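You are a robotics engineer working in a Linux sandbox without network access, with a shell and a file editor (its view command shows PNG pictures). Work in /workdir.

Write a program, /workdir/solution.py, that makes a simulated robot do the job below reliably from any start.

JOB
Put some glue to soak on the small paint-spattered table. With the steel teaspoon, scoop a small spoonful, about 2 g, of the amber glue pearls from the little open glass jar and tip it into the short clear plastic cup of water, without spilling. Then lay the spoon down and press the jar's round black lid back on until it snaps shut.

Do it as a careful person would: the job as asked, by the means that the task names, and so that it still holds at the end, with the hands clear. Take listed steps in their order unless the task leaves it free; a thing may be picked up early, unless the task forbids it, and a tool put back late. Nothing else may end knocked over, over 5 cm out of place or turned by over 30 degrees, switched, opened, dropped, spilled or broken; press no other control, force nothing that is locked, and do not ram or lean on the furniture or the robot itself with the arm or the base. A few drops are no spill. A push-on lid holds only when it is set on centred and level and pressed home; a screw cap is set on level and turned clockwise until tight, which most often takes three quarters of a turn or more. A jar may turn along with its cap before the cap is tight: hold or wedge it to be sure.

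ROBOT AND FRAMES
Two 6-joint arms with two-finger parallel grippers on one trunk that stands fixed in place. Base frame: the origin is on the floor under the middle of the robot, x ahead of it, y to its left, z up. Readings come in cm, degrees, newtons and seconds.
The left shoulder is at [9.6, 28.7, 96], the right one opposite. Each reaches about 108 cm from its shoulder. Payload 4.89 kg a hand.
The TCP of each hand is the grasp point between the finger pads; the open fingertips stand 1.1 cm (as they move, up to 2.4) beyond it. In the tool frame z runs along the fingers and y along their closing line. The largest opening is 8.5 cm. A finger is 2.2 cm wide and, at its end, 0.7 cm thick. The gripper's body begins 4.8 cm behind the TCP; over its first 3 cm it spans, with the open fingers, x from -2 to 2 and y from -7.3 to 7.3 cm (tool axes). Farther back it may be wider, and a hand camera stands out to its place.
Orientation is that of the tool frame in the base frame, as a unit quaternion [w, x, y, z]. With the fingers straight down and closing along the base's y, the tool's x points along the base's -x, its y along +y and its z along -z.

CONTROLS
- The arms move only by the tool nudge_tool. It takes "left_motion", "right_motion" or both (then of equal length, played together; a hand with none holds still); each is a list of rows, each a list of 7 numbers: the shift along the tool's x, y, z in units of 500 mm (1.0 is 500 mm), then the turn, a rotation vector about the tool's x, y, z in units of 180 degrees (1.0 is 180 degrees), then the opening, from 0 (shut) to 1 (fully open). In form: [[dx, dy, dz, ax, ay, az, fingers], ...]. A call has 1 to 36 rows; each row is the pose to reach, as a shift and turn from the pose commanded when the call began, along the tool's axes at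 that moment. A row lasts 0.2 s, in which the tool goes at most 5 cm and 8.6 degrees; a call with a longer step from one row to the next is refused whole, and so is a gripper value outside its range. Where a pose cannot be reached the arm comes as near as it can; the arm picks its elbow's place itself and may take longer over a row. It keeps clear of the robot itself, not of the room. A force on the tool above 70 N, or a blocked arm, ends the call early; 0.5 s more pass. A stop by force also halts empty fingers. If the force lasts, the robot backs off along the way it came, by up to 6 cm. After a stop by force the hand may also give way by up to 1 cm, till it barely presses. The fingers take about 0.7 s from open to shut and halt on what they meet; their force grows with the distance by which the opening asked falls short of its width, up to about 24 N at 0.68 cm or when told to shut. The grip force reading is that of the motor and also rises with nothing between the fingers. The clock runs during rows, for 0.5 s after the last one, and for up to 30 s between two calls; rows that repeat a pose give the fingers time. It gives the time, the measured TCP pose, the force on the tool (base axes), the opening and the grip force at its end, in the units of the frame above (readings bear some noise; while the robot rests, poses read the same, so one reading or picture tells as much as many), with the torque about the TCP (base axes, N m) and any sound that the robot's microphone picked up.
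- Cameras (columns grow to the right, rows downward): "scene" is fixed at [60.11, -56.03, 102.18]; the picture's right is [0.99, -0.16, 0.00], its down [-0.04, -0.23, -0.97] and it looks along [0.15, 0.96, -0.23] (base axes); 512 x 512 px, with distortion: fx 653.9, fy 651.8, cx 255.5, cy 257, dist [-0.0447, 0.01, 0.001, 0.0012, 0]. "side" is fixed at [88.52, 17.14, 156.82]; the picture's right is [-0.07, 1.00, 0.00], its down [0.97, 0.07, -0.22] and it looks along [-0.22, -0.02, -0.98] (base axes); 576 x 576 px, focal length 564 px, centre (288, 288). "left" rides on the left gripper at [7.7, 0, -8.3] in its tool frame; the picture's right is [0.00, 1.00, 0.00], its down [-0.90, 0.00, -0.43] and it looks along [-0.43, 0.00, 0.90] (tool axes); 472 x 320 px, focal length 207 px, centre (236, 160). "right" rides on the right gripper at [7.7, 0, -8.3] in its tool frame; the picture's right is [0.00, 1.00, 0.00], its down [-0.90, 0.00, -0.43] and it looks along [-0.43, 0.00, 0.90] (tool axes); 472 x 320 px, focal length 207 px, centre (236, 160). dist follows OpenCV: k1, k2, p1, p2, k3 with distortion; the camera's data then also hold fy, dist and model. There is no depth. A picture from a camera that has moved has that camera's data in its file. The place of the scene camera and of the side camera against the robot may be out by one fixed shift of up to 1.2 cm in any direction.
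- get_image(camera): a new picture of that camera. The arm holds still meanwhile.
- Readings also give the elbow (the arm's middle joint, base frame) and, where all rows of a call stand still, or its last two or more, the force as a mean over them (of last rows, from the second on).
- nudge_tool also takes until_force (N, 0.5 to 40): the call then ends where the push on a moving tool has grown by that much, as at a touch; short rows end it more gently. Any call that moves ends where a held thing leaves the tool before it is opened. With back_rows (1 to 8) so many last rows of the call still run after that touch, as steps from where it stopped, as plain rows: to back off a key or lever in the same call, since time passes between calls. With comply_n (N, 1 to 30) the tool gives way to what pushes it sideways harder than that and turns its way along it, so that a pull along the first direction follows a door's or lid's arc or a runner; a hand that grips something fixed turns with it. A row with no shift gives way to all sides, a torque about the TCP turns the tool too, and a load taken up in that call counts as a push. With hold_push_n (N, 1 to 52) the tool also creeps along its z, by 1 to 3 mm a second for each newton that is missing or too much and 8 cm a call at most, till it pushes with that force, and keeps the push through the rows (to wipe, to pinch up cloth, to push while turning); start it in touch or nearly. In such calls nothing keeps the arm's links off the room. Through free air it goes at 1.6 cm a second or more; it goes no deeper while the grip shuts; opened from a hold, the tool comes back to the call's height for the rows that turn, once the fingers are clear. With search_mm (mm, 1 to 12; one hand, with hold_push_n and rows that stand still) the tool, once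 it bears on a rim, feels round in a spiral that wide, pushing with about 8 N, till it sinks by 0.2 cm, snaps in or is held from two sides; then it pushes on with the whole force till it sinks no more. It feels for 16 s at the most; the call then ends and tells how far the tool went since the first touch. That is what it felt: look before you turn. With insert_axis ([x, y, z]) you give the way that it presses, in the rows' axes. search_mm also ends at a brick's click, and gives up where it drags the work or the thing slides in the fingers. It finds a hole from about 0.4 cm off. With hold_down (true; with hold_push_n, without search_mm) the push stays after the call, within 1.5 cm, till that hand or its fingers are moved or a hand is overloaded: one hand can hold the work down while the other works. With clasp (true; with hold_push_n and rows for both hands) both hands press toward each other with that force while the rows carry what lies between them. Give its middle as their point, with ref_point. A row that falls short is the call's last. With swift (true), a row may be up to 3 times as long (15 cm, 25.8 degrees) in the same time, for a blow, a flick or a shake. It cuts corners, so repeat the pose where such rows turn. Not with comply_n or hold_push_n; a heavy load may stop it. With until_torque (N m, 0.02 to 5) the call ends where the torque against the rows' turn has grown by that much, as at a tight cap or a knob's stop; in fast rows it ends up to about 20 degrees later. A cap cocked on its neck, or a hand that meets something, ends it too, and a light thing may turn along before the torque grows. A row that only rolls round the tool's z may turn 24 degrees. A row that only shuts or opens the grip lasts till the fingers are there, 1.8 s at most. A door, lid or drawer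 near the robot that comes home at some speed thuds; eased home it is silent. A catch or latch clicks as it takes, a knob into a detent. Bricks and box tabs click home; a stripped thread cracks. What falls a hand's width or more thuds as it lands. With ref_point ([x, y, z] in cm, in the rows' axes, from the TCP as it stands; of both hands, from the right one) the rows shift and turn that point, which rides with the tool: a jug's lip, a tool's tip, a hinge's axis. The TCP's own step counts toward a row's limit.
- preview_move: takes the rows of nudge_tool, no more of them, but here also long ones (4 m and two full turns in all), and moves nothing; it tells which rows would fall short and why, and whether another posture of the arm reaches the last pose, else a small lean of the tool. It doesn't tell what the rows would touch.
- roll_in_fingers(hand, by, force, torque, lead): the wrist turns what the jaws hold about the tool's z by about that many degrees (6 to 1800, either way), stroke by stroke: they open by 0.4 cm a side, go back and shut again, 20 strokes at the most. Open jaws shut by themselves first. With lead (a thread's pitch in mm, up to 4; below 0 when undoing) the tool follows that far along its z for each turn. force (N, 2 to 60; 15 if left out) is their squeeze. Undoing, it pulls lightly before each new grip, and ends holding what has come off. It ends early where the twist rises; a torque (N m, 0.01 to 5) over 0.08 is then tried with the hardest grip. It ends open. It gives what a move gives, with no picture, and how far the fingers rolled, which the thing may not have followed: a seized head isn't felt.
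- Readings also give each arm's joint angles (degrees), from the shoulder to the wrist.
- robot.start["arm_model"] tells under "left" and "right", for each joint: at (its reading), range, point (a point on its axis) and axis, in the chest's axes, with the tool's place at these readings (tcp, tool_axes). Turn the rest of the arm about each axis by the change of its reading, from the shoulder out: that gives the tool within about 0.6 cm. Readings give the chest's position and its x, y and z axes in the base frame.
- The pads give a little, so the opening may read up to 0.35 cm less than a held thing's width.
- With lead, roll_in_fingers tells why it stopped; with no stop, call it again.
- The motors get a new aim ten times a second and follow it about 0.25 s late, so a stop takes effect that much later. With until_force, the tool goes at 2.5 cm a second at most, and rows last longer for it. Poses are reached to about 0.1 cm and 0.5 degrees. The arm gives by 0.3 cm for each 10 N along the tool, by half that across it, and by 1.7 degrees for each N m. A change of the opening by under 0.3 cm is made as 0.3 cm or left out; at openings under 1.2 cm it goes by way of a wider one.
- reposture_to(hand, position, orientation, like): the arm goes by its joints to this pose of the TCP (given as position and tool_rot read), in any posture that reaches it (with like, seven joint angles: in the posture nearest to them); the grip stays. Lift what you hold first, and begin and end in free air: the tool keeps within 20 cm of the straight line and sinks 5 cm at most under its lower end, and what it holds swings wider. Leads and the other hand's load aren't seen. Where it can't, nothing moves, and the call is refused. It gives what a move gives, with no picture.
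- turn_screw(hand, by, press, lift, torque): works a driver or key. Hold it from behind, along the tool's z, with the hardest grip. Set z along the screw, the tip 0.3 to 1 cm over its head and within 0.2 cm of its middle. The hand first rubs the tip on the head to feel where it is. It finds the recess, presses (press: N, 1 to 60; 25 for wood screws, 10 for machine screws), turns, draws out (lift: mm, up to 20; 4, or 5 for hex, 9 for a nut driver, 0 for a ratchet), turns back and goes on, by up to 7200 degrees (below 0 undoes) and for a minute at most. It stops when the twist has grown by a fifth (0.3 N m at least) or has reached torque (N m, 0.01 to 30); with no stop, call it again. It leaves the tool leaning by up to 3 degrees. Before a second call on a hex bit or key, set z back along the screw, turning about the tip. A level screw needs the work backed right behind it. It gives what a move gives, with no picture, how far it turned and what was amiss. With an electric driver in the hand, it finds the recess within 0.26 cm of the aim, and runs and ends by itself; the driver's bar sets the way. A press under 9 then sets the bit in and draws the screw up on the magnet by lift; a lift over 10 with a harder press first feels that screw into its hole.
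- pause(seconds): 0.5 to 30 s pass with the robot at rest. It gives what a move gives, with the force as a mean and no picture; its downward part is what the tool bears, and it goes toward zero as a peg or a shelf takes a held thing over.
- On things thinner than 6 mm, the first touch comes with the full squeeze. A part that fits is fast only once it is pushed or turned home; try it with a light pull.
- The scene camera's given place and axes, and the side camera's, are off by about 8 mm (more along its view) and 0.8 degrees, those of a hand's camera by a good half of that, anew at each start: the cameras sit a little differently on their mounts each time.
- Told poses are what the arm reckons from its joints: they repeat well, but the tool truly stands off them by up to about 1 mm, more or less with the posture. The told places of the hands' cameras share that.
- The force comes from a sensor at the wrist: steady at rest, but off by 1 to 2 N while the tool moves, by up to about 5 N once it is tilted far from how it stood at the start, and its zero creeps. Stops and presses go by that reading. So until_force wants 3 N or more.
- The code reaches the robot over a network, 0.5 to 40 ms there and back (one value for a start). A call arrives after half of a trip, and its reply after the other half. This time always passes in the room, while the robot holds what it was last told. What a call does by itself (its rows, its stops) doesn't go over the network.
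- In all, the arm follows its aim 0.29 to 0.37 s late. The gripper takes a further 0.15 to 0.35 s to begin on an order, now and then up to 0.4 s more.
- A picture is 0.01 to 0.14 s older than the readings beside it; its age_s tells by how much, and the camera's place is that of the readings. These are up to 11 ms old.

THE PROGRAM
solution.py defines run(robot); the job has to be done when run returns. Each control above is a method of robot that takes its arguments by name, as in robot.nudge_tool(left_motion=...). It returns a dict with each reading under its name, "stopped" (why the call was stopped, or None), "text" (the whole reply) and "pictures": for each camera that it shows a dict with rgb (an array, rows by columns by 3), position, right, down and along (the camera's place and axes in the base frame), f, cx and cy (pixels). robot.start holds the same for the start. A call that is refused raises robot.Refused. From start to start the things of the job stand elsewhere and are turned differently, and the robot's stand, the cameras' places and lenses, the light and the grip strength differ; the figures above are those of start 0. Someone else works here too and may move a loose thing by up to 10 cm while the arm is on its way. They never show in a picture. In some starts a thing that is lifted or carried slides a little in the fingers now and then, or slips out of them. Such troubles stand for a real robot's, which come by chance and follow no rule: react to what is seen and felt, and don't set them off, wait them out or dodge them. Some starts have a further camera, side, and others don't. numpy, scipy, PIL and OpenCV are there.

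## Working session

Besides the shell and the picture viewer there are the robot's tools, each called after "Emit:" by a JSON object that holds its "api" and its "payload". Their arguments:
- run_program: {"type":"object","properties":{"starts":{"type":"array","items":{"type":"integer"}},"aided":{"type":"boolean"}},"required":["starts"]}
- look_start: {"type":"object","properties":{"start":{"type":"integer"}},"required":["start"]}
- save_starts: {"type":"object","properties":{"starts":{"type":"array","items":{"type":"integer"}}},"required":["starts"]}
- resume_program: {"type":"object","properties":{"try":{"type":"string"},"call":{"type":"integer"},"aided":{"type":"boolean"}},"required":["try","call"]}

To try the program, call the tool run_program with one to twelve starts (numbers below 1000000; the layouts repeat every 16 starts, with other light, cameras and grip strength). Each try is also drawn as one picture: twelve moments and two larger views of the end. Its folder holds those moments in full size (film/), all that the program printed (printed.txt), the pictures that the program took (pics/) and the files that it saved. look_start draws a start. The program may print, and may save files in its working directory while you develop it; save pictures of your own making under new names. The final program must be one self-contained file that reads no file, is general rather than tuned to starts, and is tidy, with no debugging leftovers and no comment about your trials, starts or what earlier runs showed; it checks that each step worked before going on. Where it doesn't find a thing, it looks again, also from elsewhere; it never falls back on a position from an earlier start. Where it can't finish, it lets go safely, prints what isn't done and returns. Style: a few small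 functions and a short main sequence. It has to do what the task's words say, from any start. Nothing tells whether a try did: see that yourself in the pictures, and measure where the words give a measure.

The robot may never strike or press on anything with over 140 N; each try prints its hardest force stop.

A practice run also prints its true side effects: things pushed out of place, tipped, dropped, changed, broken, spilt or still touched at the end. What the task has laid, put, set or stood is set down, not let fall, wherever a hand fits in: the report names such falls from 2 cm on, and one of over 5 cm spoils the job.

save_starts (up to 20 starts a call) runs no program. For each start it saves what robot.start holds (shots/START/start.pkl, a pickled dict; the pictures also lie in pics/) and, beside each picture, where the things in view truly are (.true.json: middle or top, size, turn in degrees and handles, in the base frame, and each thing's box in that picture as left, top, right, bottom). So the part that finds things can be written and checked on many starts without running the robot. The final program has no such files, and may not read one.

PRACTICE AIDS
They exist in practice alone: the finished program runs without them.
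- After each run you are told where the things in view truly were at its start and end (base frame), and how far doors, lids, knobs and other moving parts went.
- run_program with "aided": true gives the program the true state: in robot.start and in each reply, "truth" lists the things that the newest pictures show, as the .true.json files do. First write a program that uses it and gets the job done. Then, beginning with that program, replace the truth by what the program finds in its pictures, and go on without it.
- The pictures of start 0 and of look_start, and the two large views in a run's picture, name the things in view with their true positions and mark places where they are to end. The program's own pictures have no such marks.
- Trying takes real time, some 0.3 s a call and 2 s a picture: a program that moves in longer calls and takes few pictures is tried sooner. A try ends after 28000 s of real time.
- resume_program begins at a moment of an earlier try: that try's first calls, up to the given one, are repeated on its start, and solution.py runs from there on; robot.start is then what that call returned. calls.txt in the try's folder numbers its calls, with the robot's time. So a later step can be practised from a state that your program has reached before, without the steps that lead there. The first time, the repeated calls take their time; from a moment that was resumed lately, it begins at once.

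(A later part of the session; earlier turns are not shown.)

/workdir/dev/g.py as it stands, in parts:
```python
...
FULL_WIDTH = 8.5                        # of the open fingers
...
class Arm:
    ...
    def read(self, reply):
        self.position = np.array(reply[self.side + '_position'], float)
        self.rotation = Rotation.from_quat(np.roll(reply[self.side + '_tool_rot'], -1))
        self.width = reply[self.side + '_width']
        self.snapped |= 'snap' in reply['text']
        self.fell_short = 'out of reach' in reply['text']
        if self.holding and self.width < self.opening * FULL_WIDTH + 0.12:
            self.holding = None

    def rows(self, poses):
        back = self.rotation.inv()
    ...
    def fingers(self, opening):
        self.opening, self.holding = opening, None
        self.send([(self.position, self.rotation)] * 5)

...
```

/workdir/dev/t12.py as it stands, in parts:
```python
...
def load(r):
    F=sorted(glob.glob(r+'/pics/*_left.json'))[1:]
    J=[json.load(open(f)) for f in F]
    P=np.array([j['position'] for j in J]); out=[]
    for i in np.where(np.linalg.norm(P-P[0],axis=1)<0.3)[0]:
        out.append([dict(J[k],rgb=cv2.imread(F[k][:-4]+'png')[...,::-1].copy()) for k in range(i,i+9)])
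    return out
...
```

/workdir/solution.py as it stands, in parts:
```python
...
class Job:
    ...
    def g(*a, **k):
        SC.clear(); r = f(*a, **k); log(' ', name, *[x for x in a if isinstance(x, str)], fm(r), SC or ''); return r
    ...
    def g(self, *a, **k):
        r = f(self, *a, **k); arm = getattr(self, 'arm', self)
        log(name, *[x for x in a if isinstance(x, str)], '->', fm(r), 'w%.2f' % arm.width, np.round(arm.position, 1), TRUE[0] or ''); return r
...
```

```bash
cd /workdir && cut -c1-110 runs/061_start16/log.txt | head -12; python - <<'E'
s=open('dev/g.py').read()
a='''        if self.holding and self.width < self.opening * FULL_WIDTH + 0.12:
            self.holding = None
'''
assert s.count(a)==1
s=s.replace(a,'''        if self.holding and self.width < self.opening * FULL_WIDTH + 0.12:
            print('The %s slipped out of the fingers.' % self.holding)
            self.holding = None
''')
open('dev/g.py','w').write(s)
E
cp dev/g.py solution.py; python -m py_compile solution.py && md5sum solution.py
```

```text
 909   find_round jar [78.24 21.  ] [0.5]
 909   find_round cup [78.3  10.99] [1.4]
 909   find_round lid [93.03 18.98] [0.52]
 941   find_spoon (array([104.90212119,  19.64820099,  66.33216731,  92.35949545,
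         0.        ,   1.        ]), np.float64(0.5208596353282153)) [0.52, 0.48, 0.58]
 956   find_leaning_spoon [ 80.68  11.35  71.36 182.35  58.45   0.  ] [0.65]
 977 feel -> False w2.95 [81.2 11.4 76.1] TRUE [80.2, 11.3, 72.2] yaw -175.0 tilt 58 mid [ 3.88 -0.07  1.2 ]
 980 grip spoon -> True w0.88 [81.2 11.4 76.2] TRUE [80.2, 11.3, 72.2] yaw -175.0 tilt 58 mid [ 3.98 -0.05  1.
 989 fish_out_spoon -> None w0.88 [81.2 11.4 85.6] TRUE [77.3, 11.2, 84.4] yaw -177.0 tilt 9 mid [ 3.91 -0.   
 991 take_spoon -> False w0.88 [82.2 30.4 79.1] TRUE [78.3, 30.4, 77.8] yaw -178.0 tilt 8 mid [3.95 0.03 1.28]
1003   find_grip [-1.91  4.12 -0.13] [1.09]
1003   grams_in_bowl 0.0 
530b61856d83b0de7d94804685851834  solution.py
```

Emit:
{"api": "run_program", "payload": {"starts": [111,112,113,114,115,116,117,118,119,120,121,122]}}

```text
start 111: the program ran to its end; ended at 284 s after 166 calls; force stops 0; side effects: none; picture: runs/062_start111/film.png
truly, at the start (base frame, cm): teaspoon middle [89.4, 41.7, 67.2], turned -68.0 degrees; glue pearls jar middle [76.4, 24.7, 68.5], turned -157.0 degrees; plastic water cup middle [71.3, 14.1, 69.9], turned 169.0 degrees; coppered lily slat middle [47.5, 70.9, 97.9], turned 0.0 degrees; water lily slat middle [39.5, 70.9, 97.9], turned 0.0 degrees; square-headed lily slat middle [55.6, 70.9, 98.2], turned 0.0 degrees; laurel slat middle [31.8, 70.8, 97.6], turned 0.0 degrees; pale lily slat middle [64.1, 70.9, 98.1], turned 0.0 degrees; paint rag middle [73.4, 50.6, 67.9], its own corners [[65.0, 49.1, 65.7], [78.7, 46.1, 66.4], [81.0, 51.0, 66.4], [68.0, 54.4, 66.1]], 36% lying open; silvered olive slat middle [24.0, 70.8, 97.5], turned 0.0 degrees; grape slat middle [72.9, 70.9, 98.0], turned 0.0 degrees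; hook chain middle [21.9, 67.2, 68.5], turned to 0.0 degrees (shut -70.0, open 70.0); olive slat middle [16.3, 70.8, 97.5], turned 0.0 degrees; rinsing mug middle [81.0, 57.4, 69.6], turned 135.0 degrees
truly, at the end (base frame, cm): teaspoon middle [89.4, 41.8, 67.2], turned -68.0 degrees; glue pearls jar middle [76.1, 24.7, 68.5], turned -149.0 degrees; plastic water cup middle [71.3, 14.1, 69.9], turned 169.0 degrees; plastic palette middle [84.4, 42.0, 66.2], turned -90.0 degrees; paint rag middle [73.4, 50.6, 67.9], its own corners [[65.0, 49.1, 65.7], [78.7, 46.1, 66.4], [81.0, 51.0, 66.4], [68.0, 54.4, 66.1]], 36% lying open; glue pearls lid middle [76.1, 24.7, 70.8], turned -86.0 degrees; rinsing mug middle [81.0, 57.4, 69.6], turned 135.0 degrees; fine brush middle [103.0, 42.3, 84.9], turned 77.0 degrees; dark blue pot lid middle [104.6, 38.3, 73.6], turned -92.0 degrees; picture card middle [103.8, 46.8, 84.5], turned -90.0 degrees; wicker basket middle [104.2, 46.1, 79.2], turned -88.0 degrees; dark blue paint pot middle [104.6, 38.3, 70.6], turned -92.0 degrees; fine brush middle [95.9, 22.7, 66.2], turned 94.0 degrees; red paint pot middle [104.6, 44.2, 70.6], turned -89.0 degrees; green earth pot lid middle [104.6, 30.6, 73.6], turned -88.0 degrees; green earth paint pot middle [104.6, 30.6, 70.6], turned -88.0 degrees
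truly, parts that move: hook chain turns from -70 (shut) to 70 (open) degrees: 0 at the start, 0 to 0 on the way, 0 at the end
About 2.1 g of pearls tipped into the cup.

start 112: the program ran to its end; ended at 524 s after 306 calls; force stops 0; side effects: none; picture: runs/062_start112/film.png
truly, at the start (base frame, cm): teaspoon middle [87.2, 32.5, 67.1], turned 25.0 degrees; glue pearls jar middle [77.7, 21.0, 68.5], turned -48.0 degrees; plastic water cup middle [78.0, 11.0, 69.9], turned -90.0 degrees; coppered lily slat middle [52.5, 65.9, 97.9], turned 0.0 degrees; water lily slat middle [44.5, 65.9, 97.9], turned 0.0 degrees; square-headed lily slat middle [60.6, 65.9, 98.2], turned 0.0 degrees; laurel slat middle [36.8, 65.8, 97.6], turned 0.0 degrees; pale lily slat middle [69.1, 65.9, 98.1], turned 0.0 degrees; silvered olive slat middle [29.0, 65.8, 97.5], turned 0.0 degrees; grape slat middle [77.9, 65.9, 98.0], turned 0.0 degrees; paint rag middle [78.3, 45.6, 67.9], its own corners [[70.0, 44.1, 65.7], [83.7, 41.1, 66.4], [86.0, 46.0, 66.4], [73.0, 49.4, 66.1]], 36% lying open; olive slat middle [21.3, 65.8, 97.5], turned 0.0 degrees; hook chain middle [26.9, 62.2, 68.5], turned to 0.0 degrees (shut -70.0, open 70.0); bead string middle [24.8, 61.9, 65.7]; rinsing mug middle [86.0, 52.4, 69.6], turned 135.0 degrees
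truly, at the end (base frame, cm): teaspoon middle [85.5, 31.5, 67.1], turned 26.0 degrees; glue pearls jar middle [77.6, 21.0, 68.5], turned -48.0 degrees; plastic water cup middle [78.0, 11.0, 69.9], turned -90.0 degrees; glue pearls lid middle [77.6, 21.0, 70.8], turned -121.0 degrees; plastic palette middle [89.7, 37.0, 66.2], turned -90.0 degrees; paint rag middle [78.4, 45.6, 67.9], its own corners [[70.1, 44.0, 65.7], [83.7, 41.4, 66.4], [86.0, 46.0, 66.4], [73.0, 49.4, 66.1]], 35% lying open; rinsing mug middle [86.0, 52.4, 69.6], turned 135.0 degrees; fine brush middle [100.9, 17.7, 66.2], turned 94.0 degrees; fine brush middle [108.0, 37.3, 84.9], turned 77.0 degrees; dark blue pot lid middle [109.6, 33.3, 73.6], turned -92.0 degrees; green earth pot lid middle [109.6, 25.6, 73.6], turned -88.0 degrees; fine brush middle [102.8, 15.4, 66.4], turned 87.0 degrees; dark blue paint pot middle [109.6, 33.3, 70.6], turned -92.0 degrees; picture card middle [108.8, 41.8, 84.5], turned -90.0 degrees; wicker basket middle [109.2, 41.1, 79.2], turned -88.0 degrees; fine brush middle [104.3, 14.9, 66.3], turned 87.0 degrees
truly, parts that move: hook chain turns from -70 (shut) to 70 (open) degrees: 0 at the start, 0 to 0 on the way, 0 at the end
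The spoon slipped out of the fingers.
The spoon slipped out of the fingers.
About 2.1 g of pearls tipped into the cup.

start 113: the program ran to its end; ended at 333 s after 210 calls; force stops 0; side effects: none; picture: runs/062_start113/film.png
truly, at the start (base frame, cm): teaspoon middle [82.7, 31.0, 67.1], turned -176.0 degrees; glue pearls jar middle [75.0, 22.0, 68.5], turned -90.0 degrees; plastic water cup middle [76.4, 12.1, 69.9], turned -113.0 degrees; coppered lily slat middle [47.5, 65.9, 97.9], turned 0.0 degrees; square-headed lily slat middle [55.6, 65.9, 98.2], turned 0.0 degrees; water lily slat middle [39.5, 65.9, 97.9], turned 0.0 degrees; pale lily slat middle [64.1, 65.9, 98.1], turned 0.0 degrees; laurel slat middle [31.8, 65.8, 97.6], turned 0.0 degrees; grape slat middle [72.9, 65.9, 98.0], turned 0.0 degrees; silvered olive slat middle [24.0, 65.8, 97.5], turned 0.0 degrees; paint rag middle [73.3, 45.6, 67.9], its own corners [[65.0, 44.1, 65.7], [78.7, 41.1, 66.4], [81.0, 46.0, 66.4], [68.0, 49.4, 66.1]], 36% lying open; olive slat middle [16.3, 65.8, 97.5], turned 0.0 degrees; rinsing mug middle [81.0, 52.4, 69.6], turned 135.0 degrees; hook chain middle [21.9, 62.2, 68.5], turned to 0.0 degrees (shut -70.0, open 70.0)
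truly, at the end (base frame, cm): teaspoon middle [82.8, 31.1, 67.1], turned -176.0 degrees; glue pearls jar middle [75.3, 21.7, 68.5], turned -89.0 degrees; plastic water cup middle [76.4, 12.1, 69.9], turned -113.0 degrees; glue pearls lid middle [75.3, 21.7, 70.8], turned -125.0 degrees; plastic palette middle [84.4, 36.9, 66.2], turned -90.0 degrees; paint rag middle [73.3, 45.6, 67.9], its own corners [[65.0, 44.0, 65.7], [78.7, 41.1, 66.4], [81.0, 46.0, 66.4], [68.0, 49.4, 66.1]], 36% lying open; fine brush middle [95.9, 17.7, 66.2], turned 94.0 degrees; rinsing mug middle [81.0, 52.4, 69.6], turned 135.0 degrees; fine brush middle [103.0, 37.3, 84.9], turned 77.0 degrees; fine brush middle [97.8, 15.4, 66.4], turned 87.0 degrees; green earth pot lid middle [104.6, 25.6, 73.6], turned -88.0 degrees; dark blue pot lid middle [104.6, 33.3, 73.6], turned -92.0 degrees; green earth paint pot middle [104.6, 25.6, 70.6], turned -88.0 degrees; dark blue paint pot middle [104.6, 33.3, 70.6], turned -92.0 degrees; fine brush middle [99.3, 14.9, 66.3], turned 87.0 degrees; violet pot lid middle [104.6, 19.7, 73.6], turned -91.0 degrees
truly, parts that move: hook chain turns from -70 (shut) to 70 (open) degrees: 0 at the start, 0 to 0 on the way, 0 at the end
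About 2.0 g of pearls tipped into the cup.

start 114: the program ran to its end; ended at 229 s after 131 calls; force stops 0; side effects: none; picture: runs/062_start114/film.png
truly, at the start (base frame, cm): teaspoon middle [76.3, 35.3, 67.1], turned 160.0 degrees; glue pearls jar middle [67.3, 21.2, 68.5], turned -92.0 degrees; plastic water cup middle [68.0, 11.0, 69.9], turned -90.0 degrees; square-headed lily slat middle [50.6, 65.9, 98.2], turned 0.0 degrees; coppered lily slat middle [42.4, 65.9, 97.9], turned 0.0 degrees; pale lily slat middle [59.1, 65.9, 98.1], turned 0.0 degrees; water lily slat middle [34.5, 65.9, 97.9], turned 0.0 degrees; grape slat middle [67.9, 65.9, 98.0], turned 0.0 degrees; laurel slat middle [26.8, 65.8, 97.6], turned 0.0 degrees; paint rag middle [68.3, 45.6, 67.9], its own corners [[60.0, 44.1, 65.7], [73.7, 41.1, 66.4], [76.0, 46.0, 66.4], [63.0, 49.4, 66.1]], 36% lying open; silvered olive slat middle [19.0, 65.8, 97.5], turned 0.0 degrees; rinsing mug middle [76.0, 52.4, 69.6], turned 135.0 degrees; olive slat middle [11.2, 65.8, 97.5], turned 0.0 degrees; glue pearls lid middle [83.0, 19.0, 66.6], turned -90.0 degrees; hook chain middle [16.8, 62.2, 68.5], turned to 0.0 degrees (shut -70.0, open 70.0); plastic palette middle [79.3, 37.0, 66.2], turned -90.0 degrees
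truly, at the end (base frame, cm): teaspoon middle [76.8, 35.1, 67.1], turned 160.0 degrees; glue pearls jar middle [67.3, 21.1, 68.5], turned -89.0 degrees; plastic water cup middle [68.0, 11.0, 69.9], turned -90.0 degrees; glue pearls lid middle [67.3, 21.1, 70.8], turned -124.0 degrees; plastic palette middle [79.4, 37.0, 66.2], turned -90.0 degrees; paint rag middle [68.3, 45.6, 67.9], its own corners [[60.0, 44.1, 65.7], [73.6, 41.2, 66.4], [76.0, 46.0, 66.4], [63.0, 49.4, 66.1]], 36% lying open; rinsing mug middle [76.0, 52.4, 69.6], turned 135.0 degrees; fine brush middle [90.9, 17.7, 66.2], turned 94.0 degrees; picture card middle [98.8, 41.8, 84.5], turned -90.0 degrees; dark blue paint pot middle [99.6, 33.3, 70.6], turned -92.0 degrees; wicker basket middle [99.2, 41.2, 79.2], turned -88.0 degrees; red paint pot middle [99.6, 39.2, 70.6], turned -89.0 degrees; green earth paint pot middle [99.6, 25.6, 70.6], turned -88.0 degrees; fine brush middle [92.8, 15.4, 66.4], turned 87.0 degrees; white paint pot middle [99.6, 45.2, 70.6], turned -91.0 degrees; fine brush middle [94.3, 14.9, 66.3], turned 87.0 degrees
truly, parts that move: hook chain turns from -70 (shut) to 70 (open) degrees: 0 at the start, 0 to 0 on the way, 0 at the end
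About 1.7 g of pearls tipped into the cup.

start 115: the program ran to its end; ended at 204 s after 122 calls; force stops 0; side effects: none; picture: runs/062_start115/film.png
truly, at the start (base frame, cm): teaspoon middle [82.9, 35.5, 67.1], turned -161.0 degrees; glue pearls jar middle [67.5, 20.9, 68.5], turned -59.0 degrees; plastic water cup middle [68.0, 11.0, 69.9], turned -90.0 degrees; square-headed lily slat middle [50.6, 65.9, 98.2], turned 0.0 degrees; pale lily slat middle [59.1, 65.9, 98.1], turned 0.0 degrees; coppered lily slat middle [42.5, 65.9, 97.9], turned 0.0 degrees; grape slat middle [67.9, 65.9, 98.0], turned 0.0 degrees; water lily slat middle [34.5, 65.9, 97.9], turned 0.0 degrees; laurel slat middle [26.8, 65.8, 97.6], turned 0.0 degrees; paint rag middle [68.3, 45.6, 67.9], its own corners [[60.0, 44.1, 65.7], [73.7, 41.1, 66.4], [76.0, 46.0, 66.4], [63.0, 49.4, 66.1]], 36% lying open; silvered olive slat middle [19.0, 65.8, 97.5], turned 0.0 degrees; rinsing mug middle [76.0, 52.4, 69.6], turned 135.0 degrees; glue pearls lid middle [83.0, 19.0, 66.6], turned -90.0 degrees; dark green pot lid middle [99.6, 7.8, 73.6], turned -92.0 degrees; chrome maulstick middle [88.0, -1.2, 59.1], turned -90.0 degrees; dark green paint pot middle [99.6, 7.8, 70.6], turned -92.0 degrees
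truly, at the end (base frame, cm): teaspoon middle [83.9, 35.7, 67.2], turned -161.0 degrees; glue pearls jar middle [67.5, 20.9, 68.5], turned -59.0 degrees; plastic water cup middle [68.0, 11.0, 69.9], turned -90.0 degrees; plastic palette middle [79.3, 36.9, 66.2], turned -90.0 degrees; glue pearls lid middle [67.5, 20.9, 70.8], turned -130.0 degrees; paint rag middle [68.3, 45.6, 67.9], its own corners [[60.0, 44.1, 65.7], [73.7, 41.1, 66.4], [76.0, 46.0, 66.4], [63.0, 49.4, 66.1]], 36% lying open; rinsing mug middle [76.0, 52.4, 69.6], turned 135.0 degrees; fine brush middle [98.0, 37.3, 84.9], turned 77.0 degrees; fine brush middle [90.9, 17.7, 66.2], turned 94.0 degrees; dark blue pot lid middle [99.6, 33.3, 73.6], turned -92.0 degrees; picture card middle [98.8, 41.8, 84.5], turned -90.0 degrees; dark blue paint pot middle [99.6, 33.3, 70.6], turned -92.0 degrees; wicker basket middle [99.2, 41.1, 79.2], turned -88.0 degrees; green earth pot lid middle [99.6, 25.6, 73.6], turned -88.0 degrees; red paint pot middle [99.6, 39.2, 70.6], turned -89.0 degrees; green earth paint pot middle [99.6, 25.6, 70.6], turned -88.0 degrees
About 1.9 g of pearls tipped into the cup.

start 116: the program ran to its end; ended at 275 s after 161 calls; force stops 0; side effects: none; picture: runs/062_start116/film.png
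truly, at the start (base frame, cm): teaspoon middle [78.8, 36.0, 67.0], turned 18.0 degrees; glue pearls jar middle [71.7, 22.8, 68.5], turned 72.0 degrees; plastic water cup middle [73.4, 12.7, 69.9], turned -173.0 degrees; square-headed lily slat middle [55.6, 65.9, 98.2], turned 0.0 degrees; pale lily slat middle [64.1, 65.9, 98.1], turned 0.0 degrees; coppered lily slat middle [47.4, 65.9, 97.9], turned 0.0 degrees; grape slat middle [72.9, 65.9, 98.0], turned 0.0 degrees; paint rag middle [73.3, 45.6, 67.9], its own corners [[65.0, 44.1, 65.7], [78.7, 41.1, 66.4], [81.0, 46.0, 66.4], [68.0, 49.4, 66.1]], 36% lying open; rinsing mug middle [81.0, 52.4, 69.6], turned 135.0 degrees; plastic palette middle [84.3, 37.0, 66.2], turned -90.0 degrees
truly, at the end (base frame, cm): teaspoon middle [77.4, 35.6, 67.0], turned 18.0 degrees; glue pearls jar middle [71.6, 23.0, 68.5], turned 76.0 degrees; plastic water cup middle [73.4, 12.7, 69.9], turned -173.0 degrees; glue pearls lid middle [71.6, 23.0, 70.8], turned -120.0 degrees; plastic palette middle [84.4, 37.0, 66.2], turned -90.0 degrees; paint rag middle [73.3, 45.6, 67.9], its own corners [[65.0, 44.1, 65.7], [78.7, 41.1, 66.4], [81.0, 46.0, 66.4], [68.0, 49.4, 66.1]], 36% lying open; rinsing mug middle [81.0, 52.4, 69.6], turned 135.0 degrees; fine brush middle [103.0, 37.3, 84.9], turned 77.0 degrees; fine brush middle [95.9, 17.7, 66.2], turned 94.0 degrees; dark blue pot lid middle [104.6, 33.3, 73.6], turned -92.0 degrees; picture card middle [103.8, 41.8, 84.5], turned -90.0 degrees; wicker basket middle [104.2, 41.2, 79.2], turned -88.0 degrees; dark blue paint pot middle [104.6, 33.3, 70.6], turned -92.0 degrees; green earth pot lid middle [104.6, 25.6, 73.6], turned -88.0 degrees; red paint pot middle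 [104.6, 39.2, 70.6], turned -89.0 degrees; green earth paint pot middle [104.6, 25.6, 70.6], turned -88.0 degrees
About 2.2 g of pearls tipped into the cup.

start 117: the program ran to its end; ended at 224 s after 139 calls; force stops 0; side effects: none; picture: runs/062_start117/film.png
truly, at the start (base frame, cm): teaspoon middle [88.0, 32.6, 67.1], turned 159.0 degrees; glue pearls jar middle [77.4, 21.5, 68.5], turned 31.0 degrees; plastic water cup middle [73.0, 11.0, 69.9], turned -90.0 degrees; pale lily slat middle [64.1, 65.9, 98.1], turned 0.0 degrees; square-headed lily slat middle [55.6, 65.9, 98.2], turned 0.0 degrees; grape slat middle [72.9, 65.9, 98.0], turned 0.0 degrees; coppered lily slat middle [47.5, 65.9, 97.9], turned 0.0 degrees; water lily slat middle [39.5, 65.9, 97.9], turned 0.0 degrees; paint rag middle [73.3, 45.6, 67.9], its own corners [[65.0, 44.1, 65.7], [78.7, 41.1, 66.4], [81.0, 46.0, 66.4], [68.0, 49.4, 66.1]], 36% lying open; rinsing mug middle [81.0, 52.4, 69.6], turned 135.0 degrees; laurel slat middle [31.8, 65.8, 97.6], turned 0.0 degrees; plastic palette middle [84.3, 37.0, 66.2], turned -90.0 degrees; fine brush middle [103.0, 37.3, 84.9], turned 77.0 degrees; picture card middle [103.8, 41.8, 84.5], turned -90.0 degrees; silvered olive slat middle [24.0, 65.8, 97.5], turned 0.0 degrees
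truly, at the end (base frame, cm): teaspoon middle [88.0, 32.5, 67.1], turned 159.0 degrees; glue pearls jar middle [77.1, 21.3, 68.5], turned 32.0 degrees; plastic water cup middle [73.0, 11.0, 69.9], turned -90.0 degrees; glue pearls lid middle [77.1, 21.3, 70.8], turned -80.0 degrees; plastic palette middle [84.4, 36.9, 66.2], turned -90.0 degrees; paint rag middle [73.3, 45.6, 67.9], its own corners [[65.0, 44.1, 65.7], [78.7, 41.1, 66.4], [81.0, 46.0, 66.4], [68.0, 49.4, 66.1]], 36% lying open; rinsing mug middle [81.0, 52.4, 69.6], turned 135.0 degrees; fine brush middle [95.9, 17.7, 66.2], turned 94.0 degrees; fine brush middle [103.0, 37.3, 84.9], turned 77.0 degrees; dark blue pot lid middle [104.6, 33.3, 73.6], turned -92.0 degrees; green earth pot lid middle [104.6, 25.6, 73.6], turned -88.0 degrees; dark blue paint pot middle [104.6, 33.3, 70.6], turned -92.0 degrees; fine brush middle [97.8, 15.4, 66.4], turned 87.0 degrees; green earth paint pot middle [104.6, 25.6, 70.6], turned -88.0 degrees; picture card middle [103.8, 41.8, 84.5], turned -90.0 degrees; wicker basket middle [104.2, 41.1, 79.2], turned -88.0 degrees
About 1.8 g of pearls tipped into the cup.

start 118: the program ran to its end; ended at 406 s after 262 calls; force stops 0; side effects: none; picture: runs/062_start118/film.png
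truly, at the start (base frame, cm): teaspoon middle [75.6, 31.9, 67.1], turned 1.0 degrees; glue pearls jar middle [72.0, 21.3, 68.5], turned 1.0 degrees; plastic water cup middle [65.8, 10.2, 69.9], turned 55.0 degrees; square-headed lily slat middle [50.6, 65.9, 98.2], turned 0.0 degrees; pale lily slat middle [59.1, 65.9, 98.1], turned 0.0 degrees; coppered lily slat middle [42.5, 65.9, 97.9], turned 0.0 degrees; grape slat middle [67.9, 65.9, 98.0], turned 0.0 degrees; water lily slat middle [34.5, 65.9, 97.9], turned 0.0 degrees; paint rag middle [68.3, 45.6, 67.9], its own corners [[60.0, 44.1, 65.7], [73.7, 41.1, 66.4], [76.0, 46.0, 66.4], [63.0, 49.4, 66.1]], 36% lying open; laurel slat middle [26.8, 65.8, 97.6], turned 0.0 degrees; rinsing mug middle [76.0, 52.4, 69.6], turned 135.0 degrees; silvered olive slat middle [19.0, 65.8, 97.5], turned 0.0 degrees; glue pearls lid middle [83.0, 19.0, 66.6], turned -90.0 degrees; plastic palette middle [79.3, 37.0, 66.2], turned -90.0 degrees; chrome maulstick middle [88.0, -1.2, 59.1], turned -90.0 degrees; dark green pot lid middle [99.6, 7.8, 73.6], turned -92.0 degrees
truly, at the end (base frame, cm): teaspoon middle [75.6, 32.2, 67.1], turned -5.0 degrees; glue pearls jar middle [71.6, 21.4, 68.5], turned 1.0 degrees; plastic water cup middle [65.8, 10.2, 69.9], turned 55.0 degrees; glue pearls lid middle [71.6, 21.4, 70.8], turned -90.0 degrees; plastic palette middle [79.4, 37.0, 66.2], turned -90.0 degrees; paint rag middle [68.3, 45.6, 67.9], its own corners [[60.0, 44.1, 65.7], [73.7, 41.1, 66.4], [76.0, 46.0, 66.4], [63.0, 49.4, 66.1]], 36% lying open; rinsing mug middle [76.0, 52.4, 69.6], turned 135.0 degrees; fine brush middle [90.9, 17.7, 66.2], turned 94.0 degrees; fine brush middle [98.0, 37.3, 84.9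], turned 77.0 degrees; dark blue pot lid middle [99.6, 33.3, 73.6], turned -92.0 degrees; fine brush middle [92.8, 15.4, 66.4], turned 87.0 degrees; green earth pot lid middle [99.6, 25.6, 73.6], turned -88.0 degrees; dark blue paint pot middle [99.6, 33.3, 70.6], turned -92.0 degrees; green earth paint pot middle [99.6, 25.6, 70.6], turned -88.0 degrees; picture card middle [98.8, 41.8, 84.5], turned -90.0 degrees; fine brush middle [94.3, 14.9, 66.3], turned 87.0 degrees
About 2.3 g of pearls tipped into the cup.

start 119: the program ran to its end; ended at 220 s after 127 calls; force stops 0; side effects: none; picture: runs/062_start119/film.png
truly, at the start (base frame, cm): teaspoon middle [83.9, 32.2, 67.1], turned 11.0 degrees; glue pearls jar middle [78.3, 21.8, 68.5], turned 117.0 degrees; plastic water cup middle [71.0, 10.8, 69.9], turned 34.0 degrees; square-headed lily slat middle [55.6, 65.9, 98.2], turned 0.0 degrees; coppered lily slat middle [47.5, 65.9, 97.9], turned 0.0 degrees; pale lily slat middle [64.1, 65.9, 98.1], turned 0.0 degrees; water lily slat middle [39.5, 65.9, 97.9], turned 0.0 degrees; grape slat middle [72.9, 65.9, 98.0], turned 0.0 degrees; paint rag middle [73.3, 45.6, 67.9], its own corners [[65.0, 44.1, 65.7], [78.7, 41.1, 66.4], [81.0, 46.0, 66.4], [68.0, 49.4, 66.1]], 36% lying open; laurel slat middle [31.8, 65.8, 97.6], turned 0.0 degrees; rinsing mug middle [81.0, 52.4, 69.6], turned 135.0 degrees; silvered olive slat middle [24.0, 65.8, 97.5], turned 0.0 degrees; plastic palette middle [84.3, 37.0, 66.2], turned -90.0 degrees; hook chain middle [21.9, 62.2, 68.5], turned to 0.0 degrees (shut -70.0, open 70.0); olive slat middle [16.3, 65.8, 97.5], turned 0.0 degrees
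truly, at the end (base frame, cm): teaspoon middle [80.8, 32.1, 67.1], turned 9.0 degrees; glue pearls jar middle [78.5, 21.5, 68.5], turned 116.0 degrees; plastic water cup middle [71.0, 10.8, 69.9], turned 34.0 degrees; glue pearls lid middle [78.5, 21.5, 70.8], turned -91.0 degrees; plastic palette middle [84.4, 37.0, 66.2], turned -90.0 degrees; paint rag middle [73.3, 45.6, 67.9], its own corners [[65.0, 44.0, 65.7], [78.7, 41.1, 66.4], [81.0, 46.0, 66.4], [68.0, 49.4, 66.1]], 36% lying open; rinsing mug middle [81.0, 52.4, 69.6], turned 135.0 degrees; fine brush middle [95.9, 17.7, 66.2], turned 94.0 degrees; fine brush middle [103.0, 37.3, 84.9], turned 77.0 degrees; dark blue pot lid middle [104.6, 33.3, 73.6], turned -92.0 degrees; green earth pot lid middle [104.6, 25.6, 73.6], turned -88.0 degrees; fine brush middle [97.8, 15.4, 66.4], turned 87.0 degrees; dark blue paint pot middle [104.6, 33.3, 70.6], turned -92.0 degrees; green earth paint pot middle [104.6, 25.6, 70.6], turned -88.0 degrees; picture card middle [103.8, 41.8, 84.5], turned -90.0 degrees; violet pot lid middle [104.6, 19.7, 73.6], turned -91.0 degrees
truly, parts that move: hook chain turns from -70 (shut) to 70 (open) degrees: 0 at the start, 0 to 0 on the way, 0 at the end
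About 1.7 g of pearls tipped into the cup.

start 120: the program ran to its end; ended at 264 s after 157 calls; force stops 0; side effects: none; picture: runs/062_start120/film.png
truly, at the start (base frame, cm): teaspoon middle [84.0, 34.5, 67.2], turned 51.0 degrees; glue pearls jar middle [70.0, 22.0, 68.5], turned -90.0 degrees; plastic water cup middle [70.5, 13.3, 69.9], turned -91.0 degrees; square-headed lily slat middle [50.6, 65.9, 98.2], turned 0.0 degrees; coppered lily slat middle [42.5, 65.9, 97.9], turned 0.0 degrees; pale lily slat middle [59.1, 65.9, 98.1], turned 0.0 degrees; water lily slat middle [34.5, 65.9, 97.9], turned 0.0 degrees; grape slat middle [67.9, 65.9, 98.0], turned 0.0 degrees; laurel slat middle [26.8, 65.8, 97.6], turned 0.0 degrees; paint rag middle [68.3, 45.6, 67.9], its own corners [[60.0, 44.1, 65.7], [73.7, 41.1, 66.4], [76.0, 46.0, 66.4], [63.0, 49.4, 66.1]], 36% lying open; silvered olive slat middle [19.0, 65.8, 97.5], turned 0.0 degrees; rinsing mug middle [76.0, 52.4, 69.6], turned 135.0 degrees; olive slat middle [11.3, 65.8, 97.5], turned 0.0 degrees
truly, at the end (base frame, cm): teaspoon middle [84.1, 34.4, 67.2], turned 51.0 degrees; glue pearls jar middle [69.9, 22.2, 68.5], turned -91.0 degrees; plastic water cup middle [70.5, 13.3, 69.9], turned -91.0 degrees; glue pearls lid middle [69.9, 22.2, 70.8], turned -135.0 degrees; plastic palette middle [79.4, 36.9, 66.2], turned -90.0 degrees; paint rag middle [68.3, 45.6, 67.9], its own corners [[60.0, 44.1, 65.7], [73.7, 41.1, 66.4], [76.0, 46.0, 66.4], [63.0, 49.4, 66.1]], 36% lying open; rinsing mug middle [76.0, 52.4, 69.6], turned 135.0 degrees; fine brush middle [98.0, 37.3, 84.9], turned 77.0 degrees; fine brush middle [90.9, 17.7, 66.2], turned 94.0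 degrees; dark blue pot lid middle [99.6, 33.3, 73.6], turned -92.0 degrees; green earth pot lid middle [99.6, 25.6, 73.6], turned -88.0 degrees; picture card middle [98.8, 41.8, 84.5], turned -90.0 degrees; dark blue paint pot middle [99.6, 33.3, 70.6], turned -92.0 degrees; wicker basket middle [99.2, 41.1, 79.2], turned -88.0 degrees; red paint pot middle [99.6, 39.2, 70.6], turned -89.0 degrees; green earth paint pot middle [99.6, 25.6, 70.6], turned -88.0 degrees
About 2.1 g of pearls tipped into the cup.

start 121: the program ran to its end; ended at 297 s after 189 calls; force stops 0; side effects: none; picture: runs/062_start121/film.png
truly, at the start (base frame, cm): teaspoon middle [88.1, 32.9, 67.1], turned -132.0 degrees; glue pearls jar middle [75.0, 22.0, 68.5], turned -90.0 degrees; plastic water cup middle [75.7, 11.1, 69.9], turned -141.0 degrees; pale lily slat middle [64.1, 65.9, 98.1], turned 0.0 degrees; square-headed lily slat middle [55.6, 65.9, 98.2], turned 0.0 degrees; grape slat middle [72.9, 65.9, 98.0], turned 0.0 degrees; coppered lily slat middle [47.5, 65.9, 97.9], turned 0.0 degrees; paint rag middle [73.3, 45.6, 67.9], its own corners [[65.0, 44.1, 65.7], [78.7, 41.1, 66.4], [81.0, 46.0, 66.4], [68.0, 49.4, 66.1]], 36% lying open; water lily slat middle [39.5, 65.9, 97.9], turned 0.0 degrees; rinsing mug middle [81.0, 52.4, 69.6], turned 135.0 degrees; plastic palette middle [84.3, 37.0, 66.2], turned -90.0 degrees; laurel slat middle [31.8, 65.8, 97.6], turned 0.0 degrees; fine brush middle [103.0, 37.3, 84.9], turned 77.0 degrees; picture card middle [103.8, 41.8, 84.5], turned -90.0 degrees
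truly, at the end (base frame, cm): teaspoon middle [88.1, 32.9, 67.1], turned -132.0 degrees; glue pearls jar middle [75.0, 22.0, 68.5], turned -90.0 degrees; plastic water cup middle [75.7, 11.1, 69.9], turned -141.0 degrees; glue pearls lid middle [75.0, 22.0, 70.8], turned -125.0 degrees; plastic palette middle [84.4, 37.0, 66.2], turned -90.0 degrees; paint rag middle [73.4, 45.6, 67.9], its own corners [[65.0, 44.0, 65.7], [78.7, 41.1, 66.4], [81.0, 46.0, 66.4], [68.0, 49.4, 66.1]], 36% lying open; rinsing mug middle [81.0, 52.4, 69.6], turned 135.0 degrees; fine brush middle [95.9, 17.7, 66.2], turned 94.0 degrees; fine brush middle [103.0, 37.3, 84.9], turned 77.0 degrees; dark blue pot lid middle [104.6, 33.3, 73.6], turned -92.0 degrees; green earth pot lid middle [104.6, 25.6, 73.6], turned -88.0 degrees; dark blue paint pot middle [104.6, 33.3, 70.6], turned -92.0 degrees; fine brush middle [97.8, 15.4, 66.4], turned 87.0 degrees; green earth paint pot middle [104.6, 25.6, 70.6], turned -88.0 degrees; picture card middle [103.8, 41.8, 84.5], turned -90.0 degrees; wicker basket middle [104.2, 41.1, 79.2], turned -88.0 degrees
About 1.8 g of pearls tipped into the cup.

start 122: the program ran to its end; ended at 262 s after 157 calls; force stops 0; side effects: none; picture: runs/062_start122/film.png
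truly, at the start (base frame, cm): teaspoon middle [80.5, 37.1, 67.1], turned 99.0 degrees; glue pearls jar middle [70.0, 22.0, 68.5], turned -90.0 degrees; plastic water cup middle [72.6, 11.6, 69.9], turned -32.0 degrees; square-headed lily slat middle [50.6, 65.9, 98.2], turned 0.0 degrees; coppered lily slat middle [42.5, 65.9, 97.9], turned 0.0 degrees; pale lily slat middle [59.1, 65.9, 98.1], turned 0.0 degrees; water lily slat middle [34.5, 65.9, 97.9], turned 0.0 degrees; grape slat middle [67.9, 65.9, 98.0], turned 0.0 degrees; paint rag middle [68.3, 45.6, 67.9], its own corners [[60.0, 44.1, 65.7], [73.7, 41.1, 66.4], [76.0, 46.0, 66.4], [63.0, 49.4, 66.1]], 36% lying open; laurel slat middle [26.8, 65.8, 97.6], turned 0.0 degrees; silvered olive slat middle [19.0, 65.8, 97.5], turned 0.0 degrees; rinsing mug middle [76.0, 52.4, 69.6], turned 135.0 degrees; plastic palette middle [79.3, 37.0, 66.2], turned -90.0 degrees
truly, at the end (base frame, cm): teaspoon middle [80.5, 37.0, 67.1], turned 99.0 degrees; glue pearls jar middle [70.2, 21.8, 68.5], turned -90.0 degrees; plastic water cup middle [72.6, 11.6, 69.9], turned -32.0 degrees; plastic palette middle [79.4, 37.0, 66.2], turned -90.0 degrees; glue pearls lid middle [70.2, 21.8, 70.8], turned -115.0 degrees; paint rag middle [68.3, 45.6, 67.9], its own corners [[60.0, 44.0, 65.7], [73.7, 41.1, 66.4], [76.0, 46.0, 66.4], [63.0, 49.4, 66.1]], 36% lying open; rinsing mug middle [76.0, 52.4, 69.6], turned 135.0 degrees; fine brush middle [98.0, 37.3, 84.9], turned 77.0 degrees; dark blue pot lid middle [99.6, 33.3, 73.6], turned -92.0 degrees; picture card middle [98.8, 41.8, 84.5], turned -90.0 degrees; wicker basket middle [99.2, 41.1, 79.2], turned -88.0 degrees; dark blue paint pot middle [99.6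, 33.3, 70.6], turned -92.0 degrees; red paint pot middle [99.6, 39.2, 70.6], turned -89.0 degrees; fine brush middle [90.9, 17.7, 66.2], turned 94.0 degrees; green earth pot lid middle [99.6, 25.6, 73.6], turned -88.0 degrees; green earth paint pot middle [99.6, 25.6, 70.6], turned -88.0 degrees
About 1.8 g of pearls tipped into the cup.
```

```bash
cd /workdir && cp solution.py dev/final_062.py && cat > dev/cups.py <<'E'
import sys,glob,json,numpy as np,cv2
from PIL import Image,ImageDraw
CUP={0:(78,11),1:(76.4,12.1),2:(68,11),3:(68,11),4:(73.4,12.7),5:(73,11),6:(65.8,10.2),7:(71,10.8),8:(70.5,13.3),9:(75.7,11.1),10:(72.6,11.6),11:(76.1,12.7),12:None,13:(77.6,10.5),14:(80.8,14.5),15:(71.3,14.1)}
for f in glob.glob('shots/12/pics/*.true.json'):
    j=json.load(open(f))
    for t in (j if isinstance(j,list) else j['things']):
        if t['name']=='plastic water cup': CUP[12]=t['centre'][:2]
R=sorted(glob.glob('runs/%s_start*'%sys.argv[1])); o=Image.new('RGB',(1200,600))
for k,r in enumerate(R):
    n=int(r.split('start')[1]); c=np.r_[CUP[n%16],66.5]; best=None
    for f in sorted(glob.glob(r+'/pics/*_left.json'))[-5:]:
        j=json.load(open(f)); q=np.array([j['right'],j['down'],j['along']])@(c-j['position'])
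        if q[2]<1: continue
        u=q[:2]/q[2]*207+[236,160]; s=np.linalg.norm((u-[236,110])/[1.6,1])
        if best is None or s<best[0]: best=s,f,u
    _,f,u=best
    im=Image.open(f[:-5]+'.png').crop((u[0]-75,u[1]-55,u[0]+75,u[1]+45)).resize((300,200),Image.LANCZOS)
    ImageDraw.Draw(im).text((4,4),str(n),fill='cyan'); o.paste(im,(k%4*300,k//4*200))
o.save('dev/cups.png')
E
python dev/cups.py 062
```

```text
(no output)
```

View /workdir/dev/cups.png

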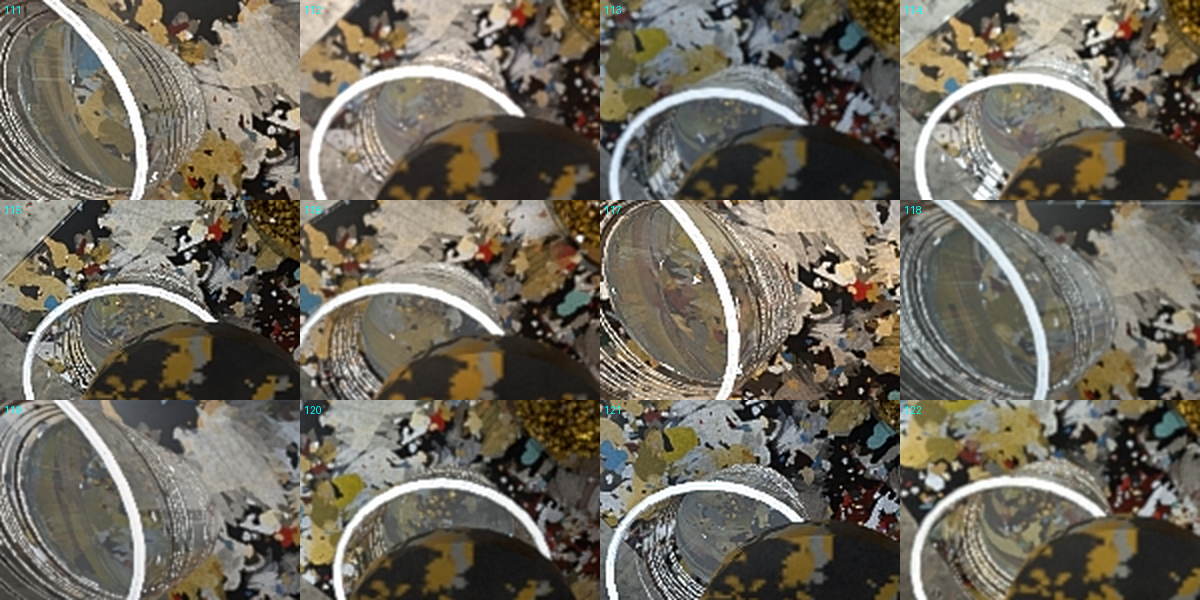

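```bash
cd /workdir && cat > dev/pours.py <<'E'
import sys,glob,json,numpy as np
from PIL import Image,ImageDraw
exec(open('dev/cups.py').read().split('R=sorted')[0])
R=sorted(glob.glob('runs/%s_start*'%sys.argv[1])); o=Image.new('RGB',(1320,720))
for k,r in enumerate(R):
    n=int(r.split('start')[1]); c=np.array(CUP[n%16]); hits=[]
    for f in sorted(glob.glob(r+'/pics/*_left.json'))[10:]:
        j=json.load(open(f)); a,d=np.array(j['along']),np.array(j['down'])
        z=.9*a-.43*d; x=-.43*a-.9*d; p=np.array(j['position'])-7.7*x+8.3*z
        e=p[:2]+x[:2]*6.3-c
        if np.linalg.norm(e)<3.2 and 78.6<p[2]<82.5: hits.append(f)
    for m,f in enumerate((hits[-4],hits[-1])):
        im=Image.open(f[:-5]+'.png').crop((236-88,0,236+88,144)).resize((220,180),Image.LANCZOS)
        ImageDraw.Draw(im).text((4,4),'%d %s'%(n,('before','after')[m]),fill='cyan'); o.paste(im,(k%3*440+m*220,k//3*180))
o.save('dev/pours.png')
E
python dev/pours.py 062
```

```text
(no output)
```

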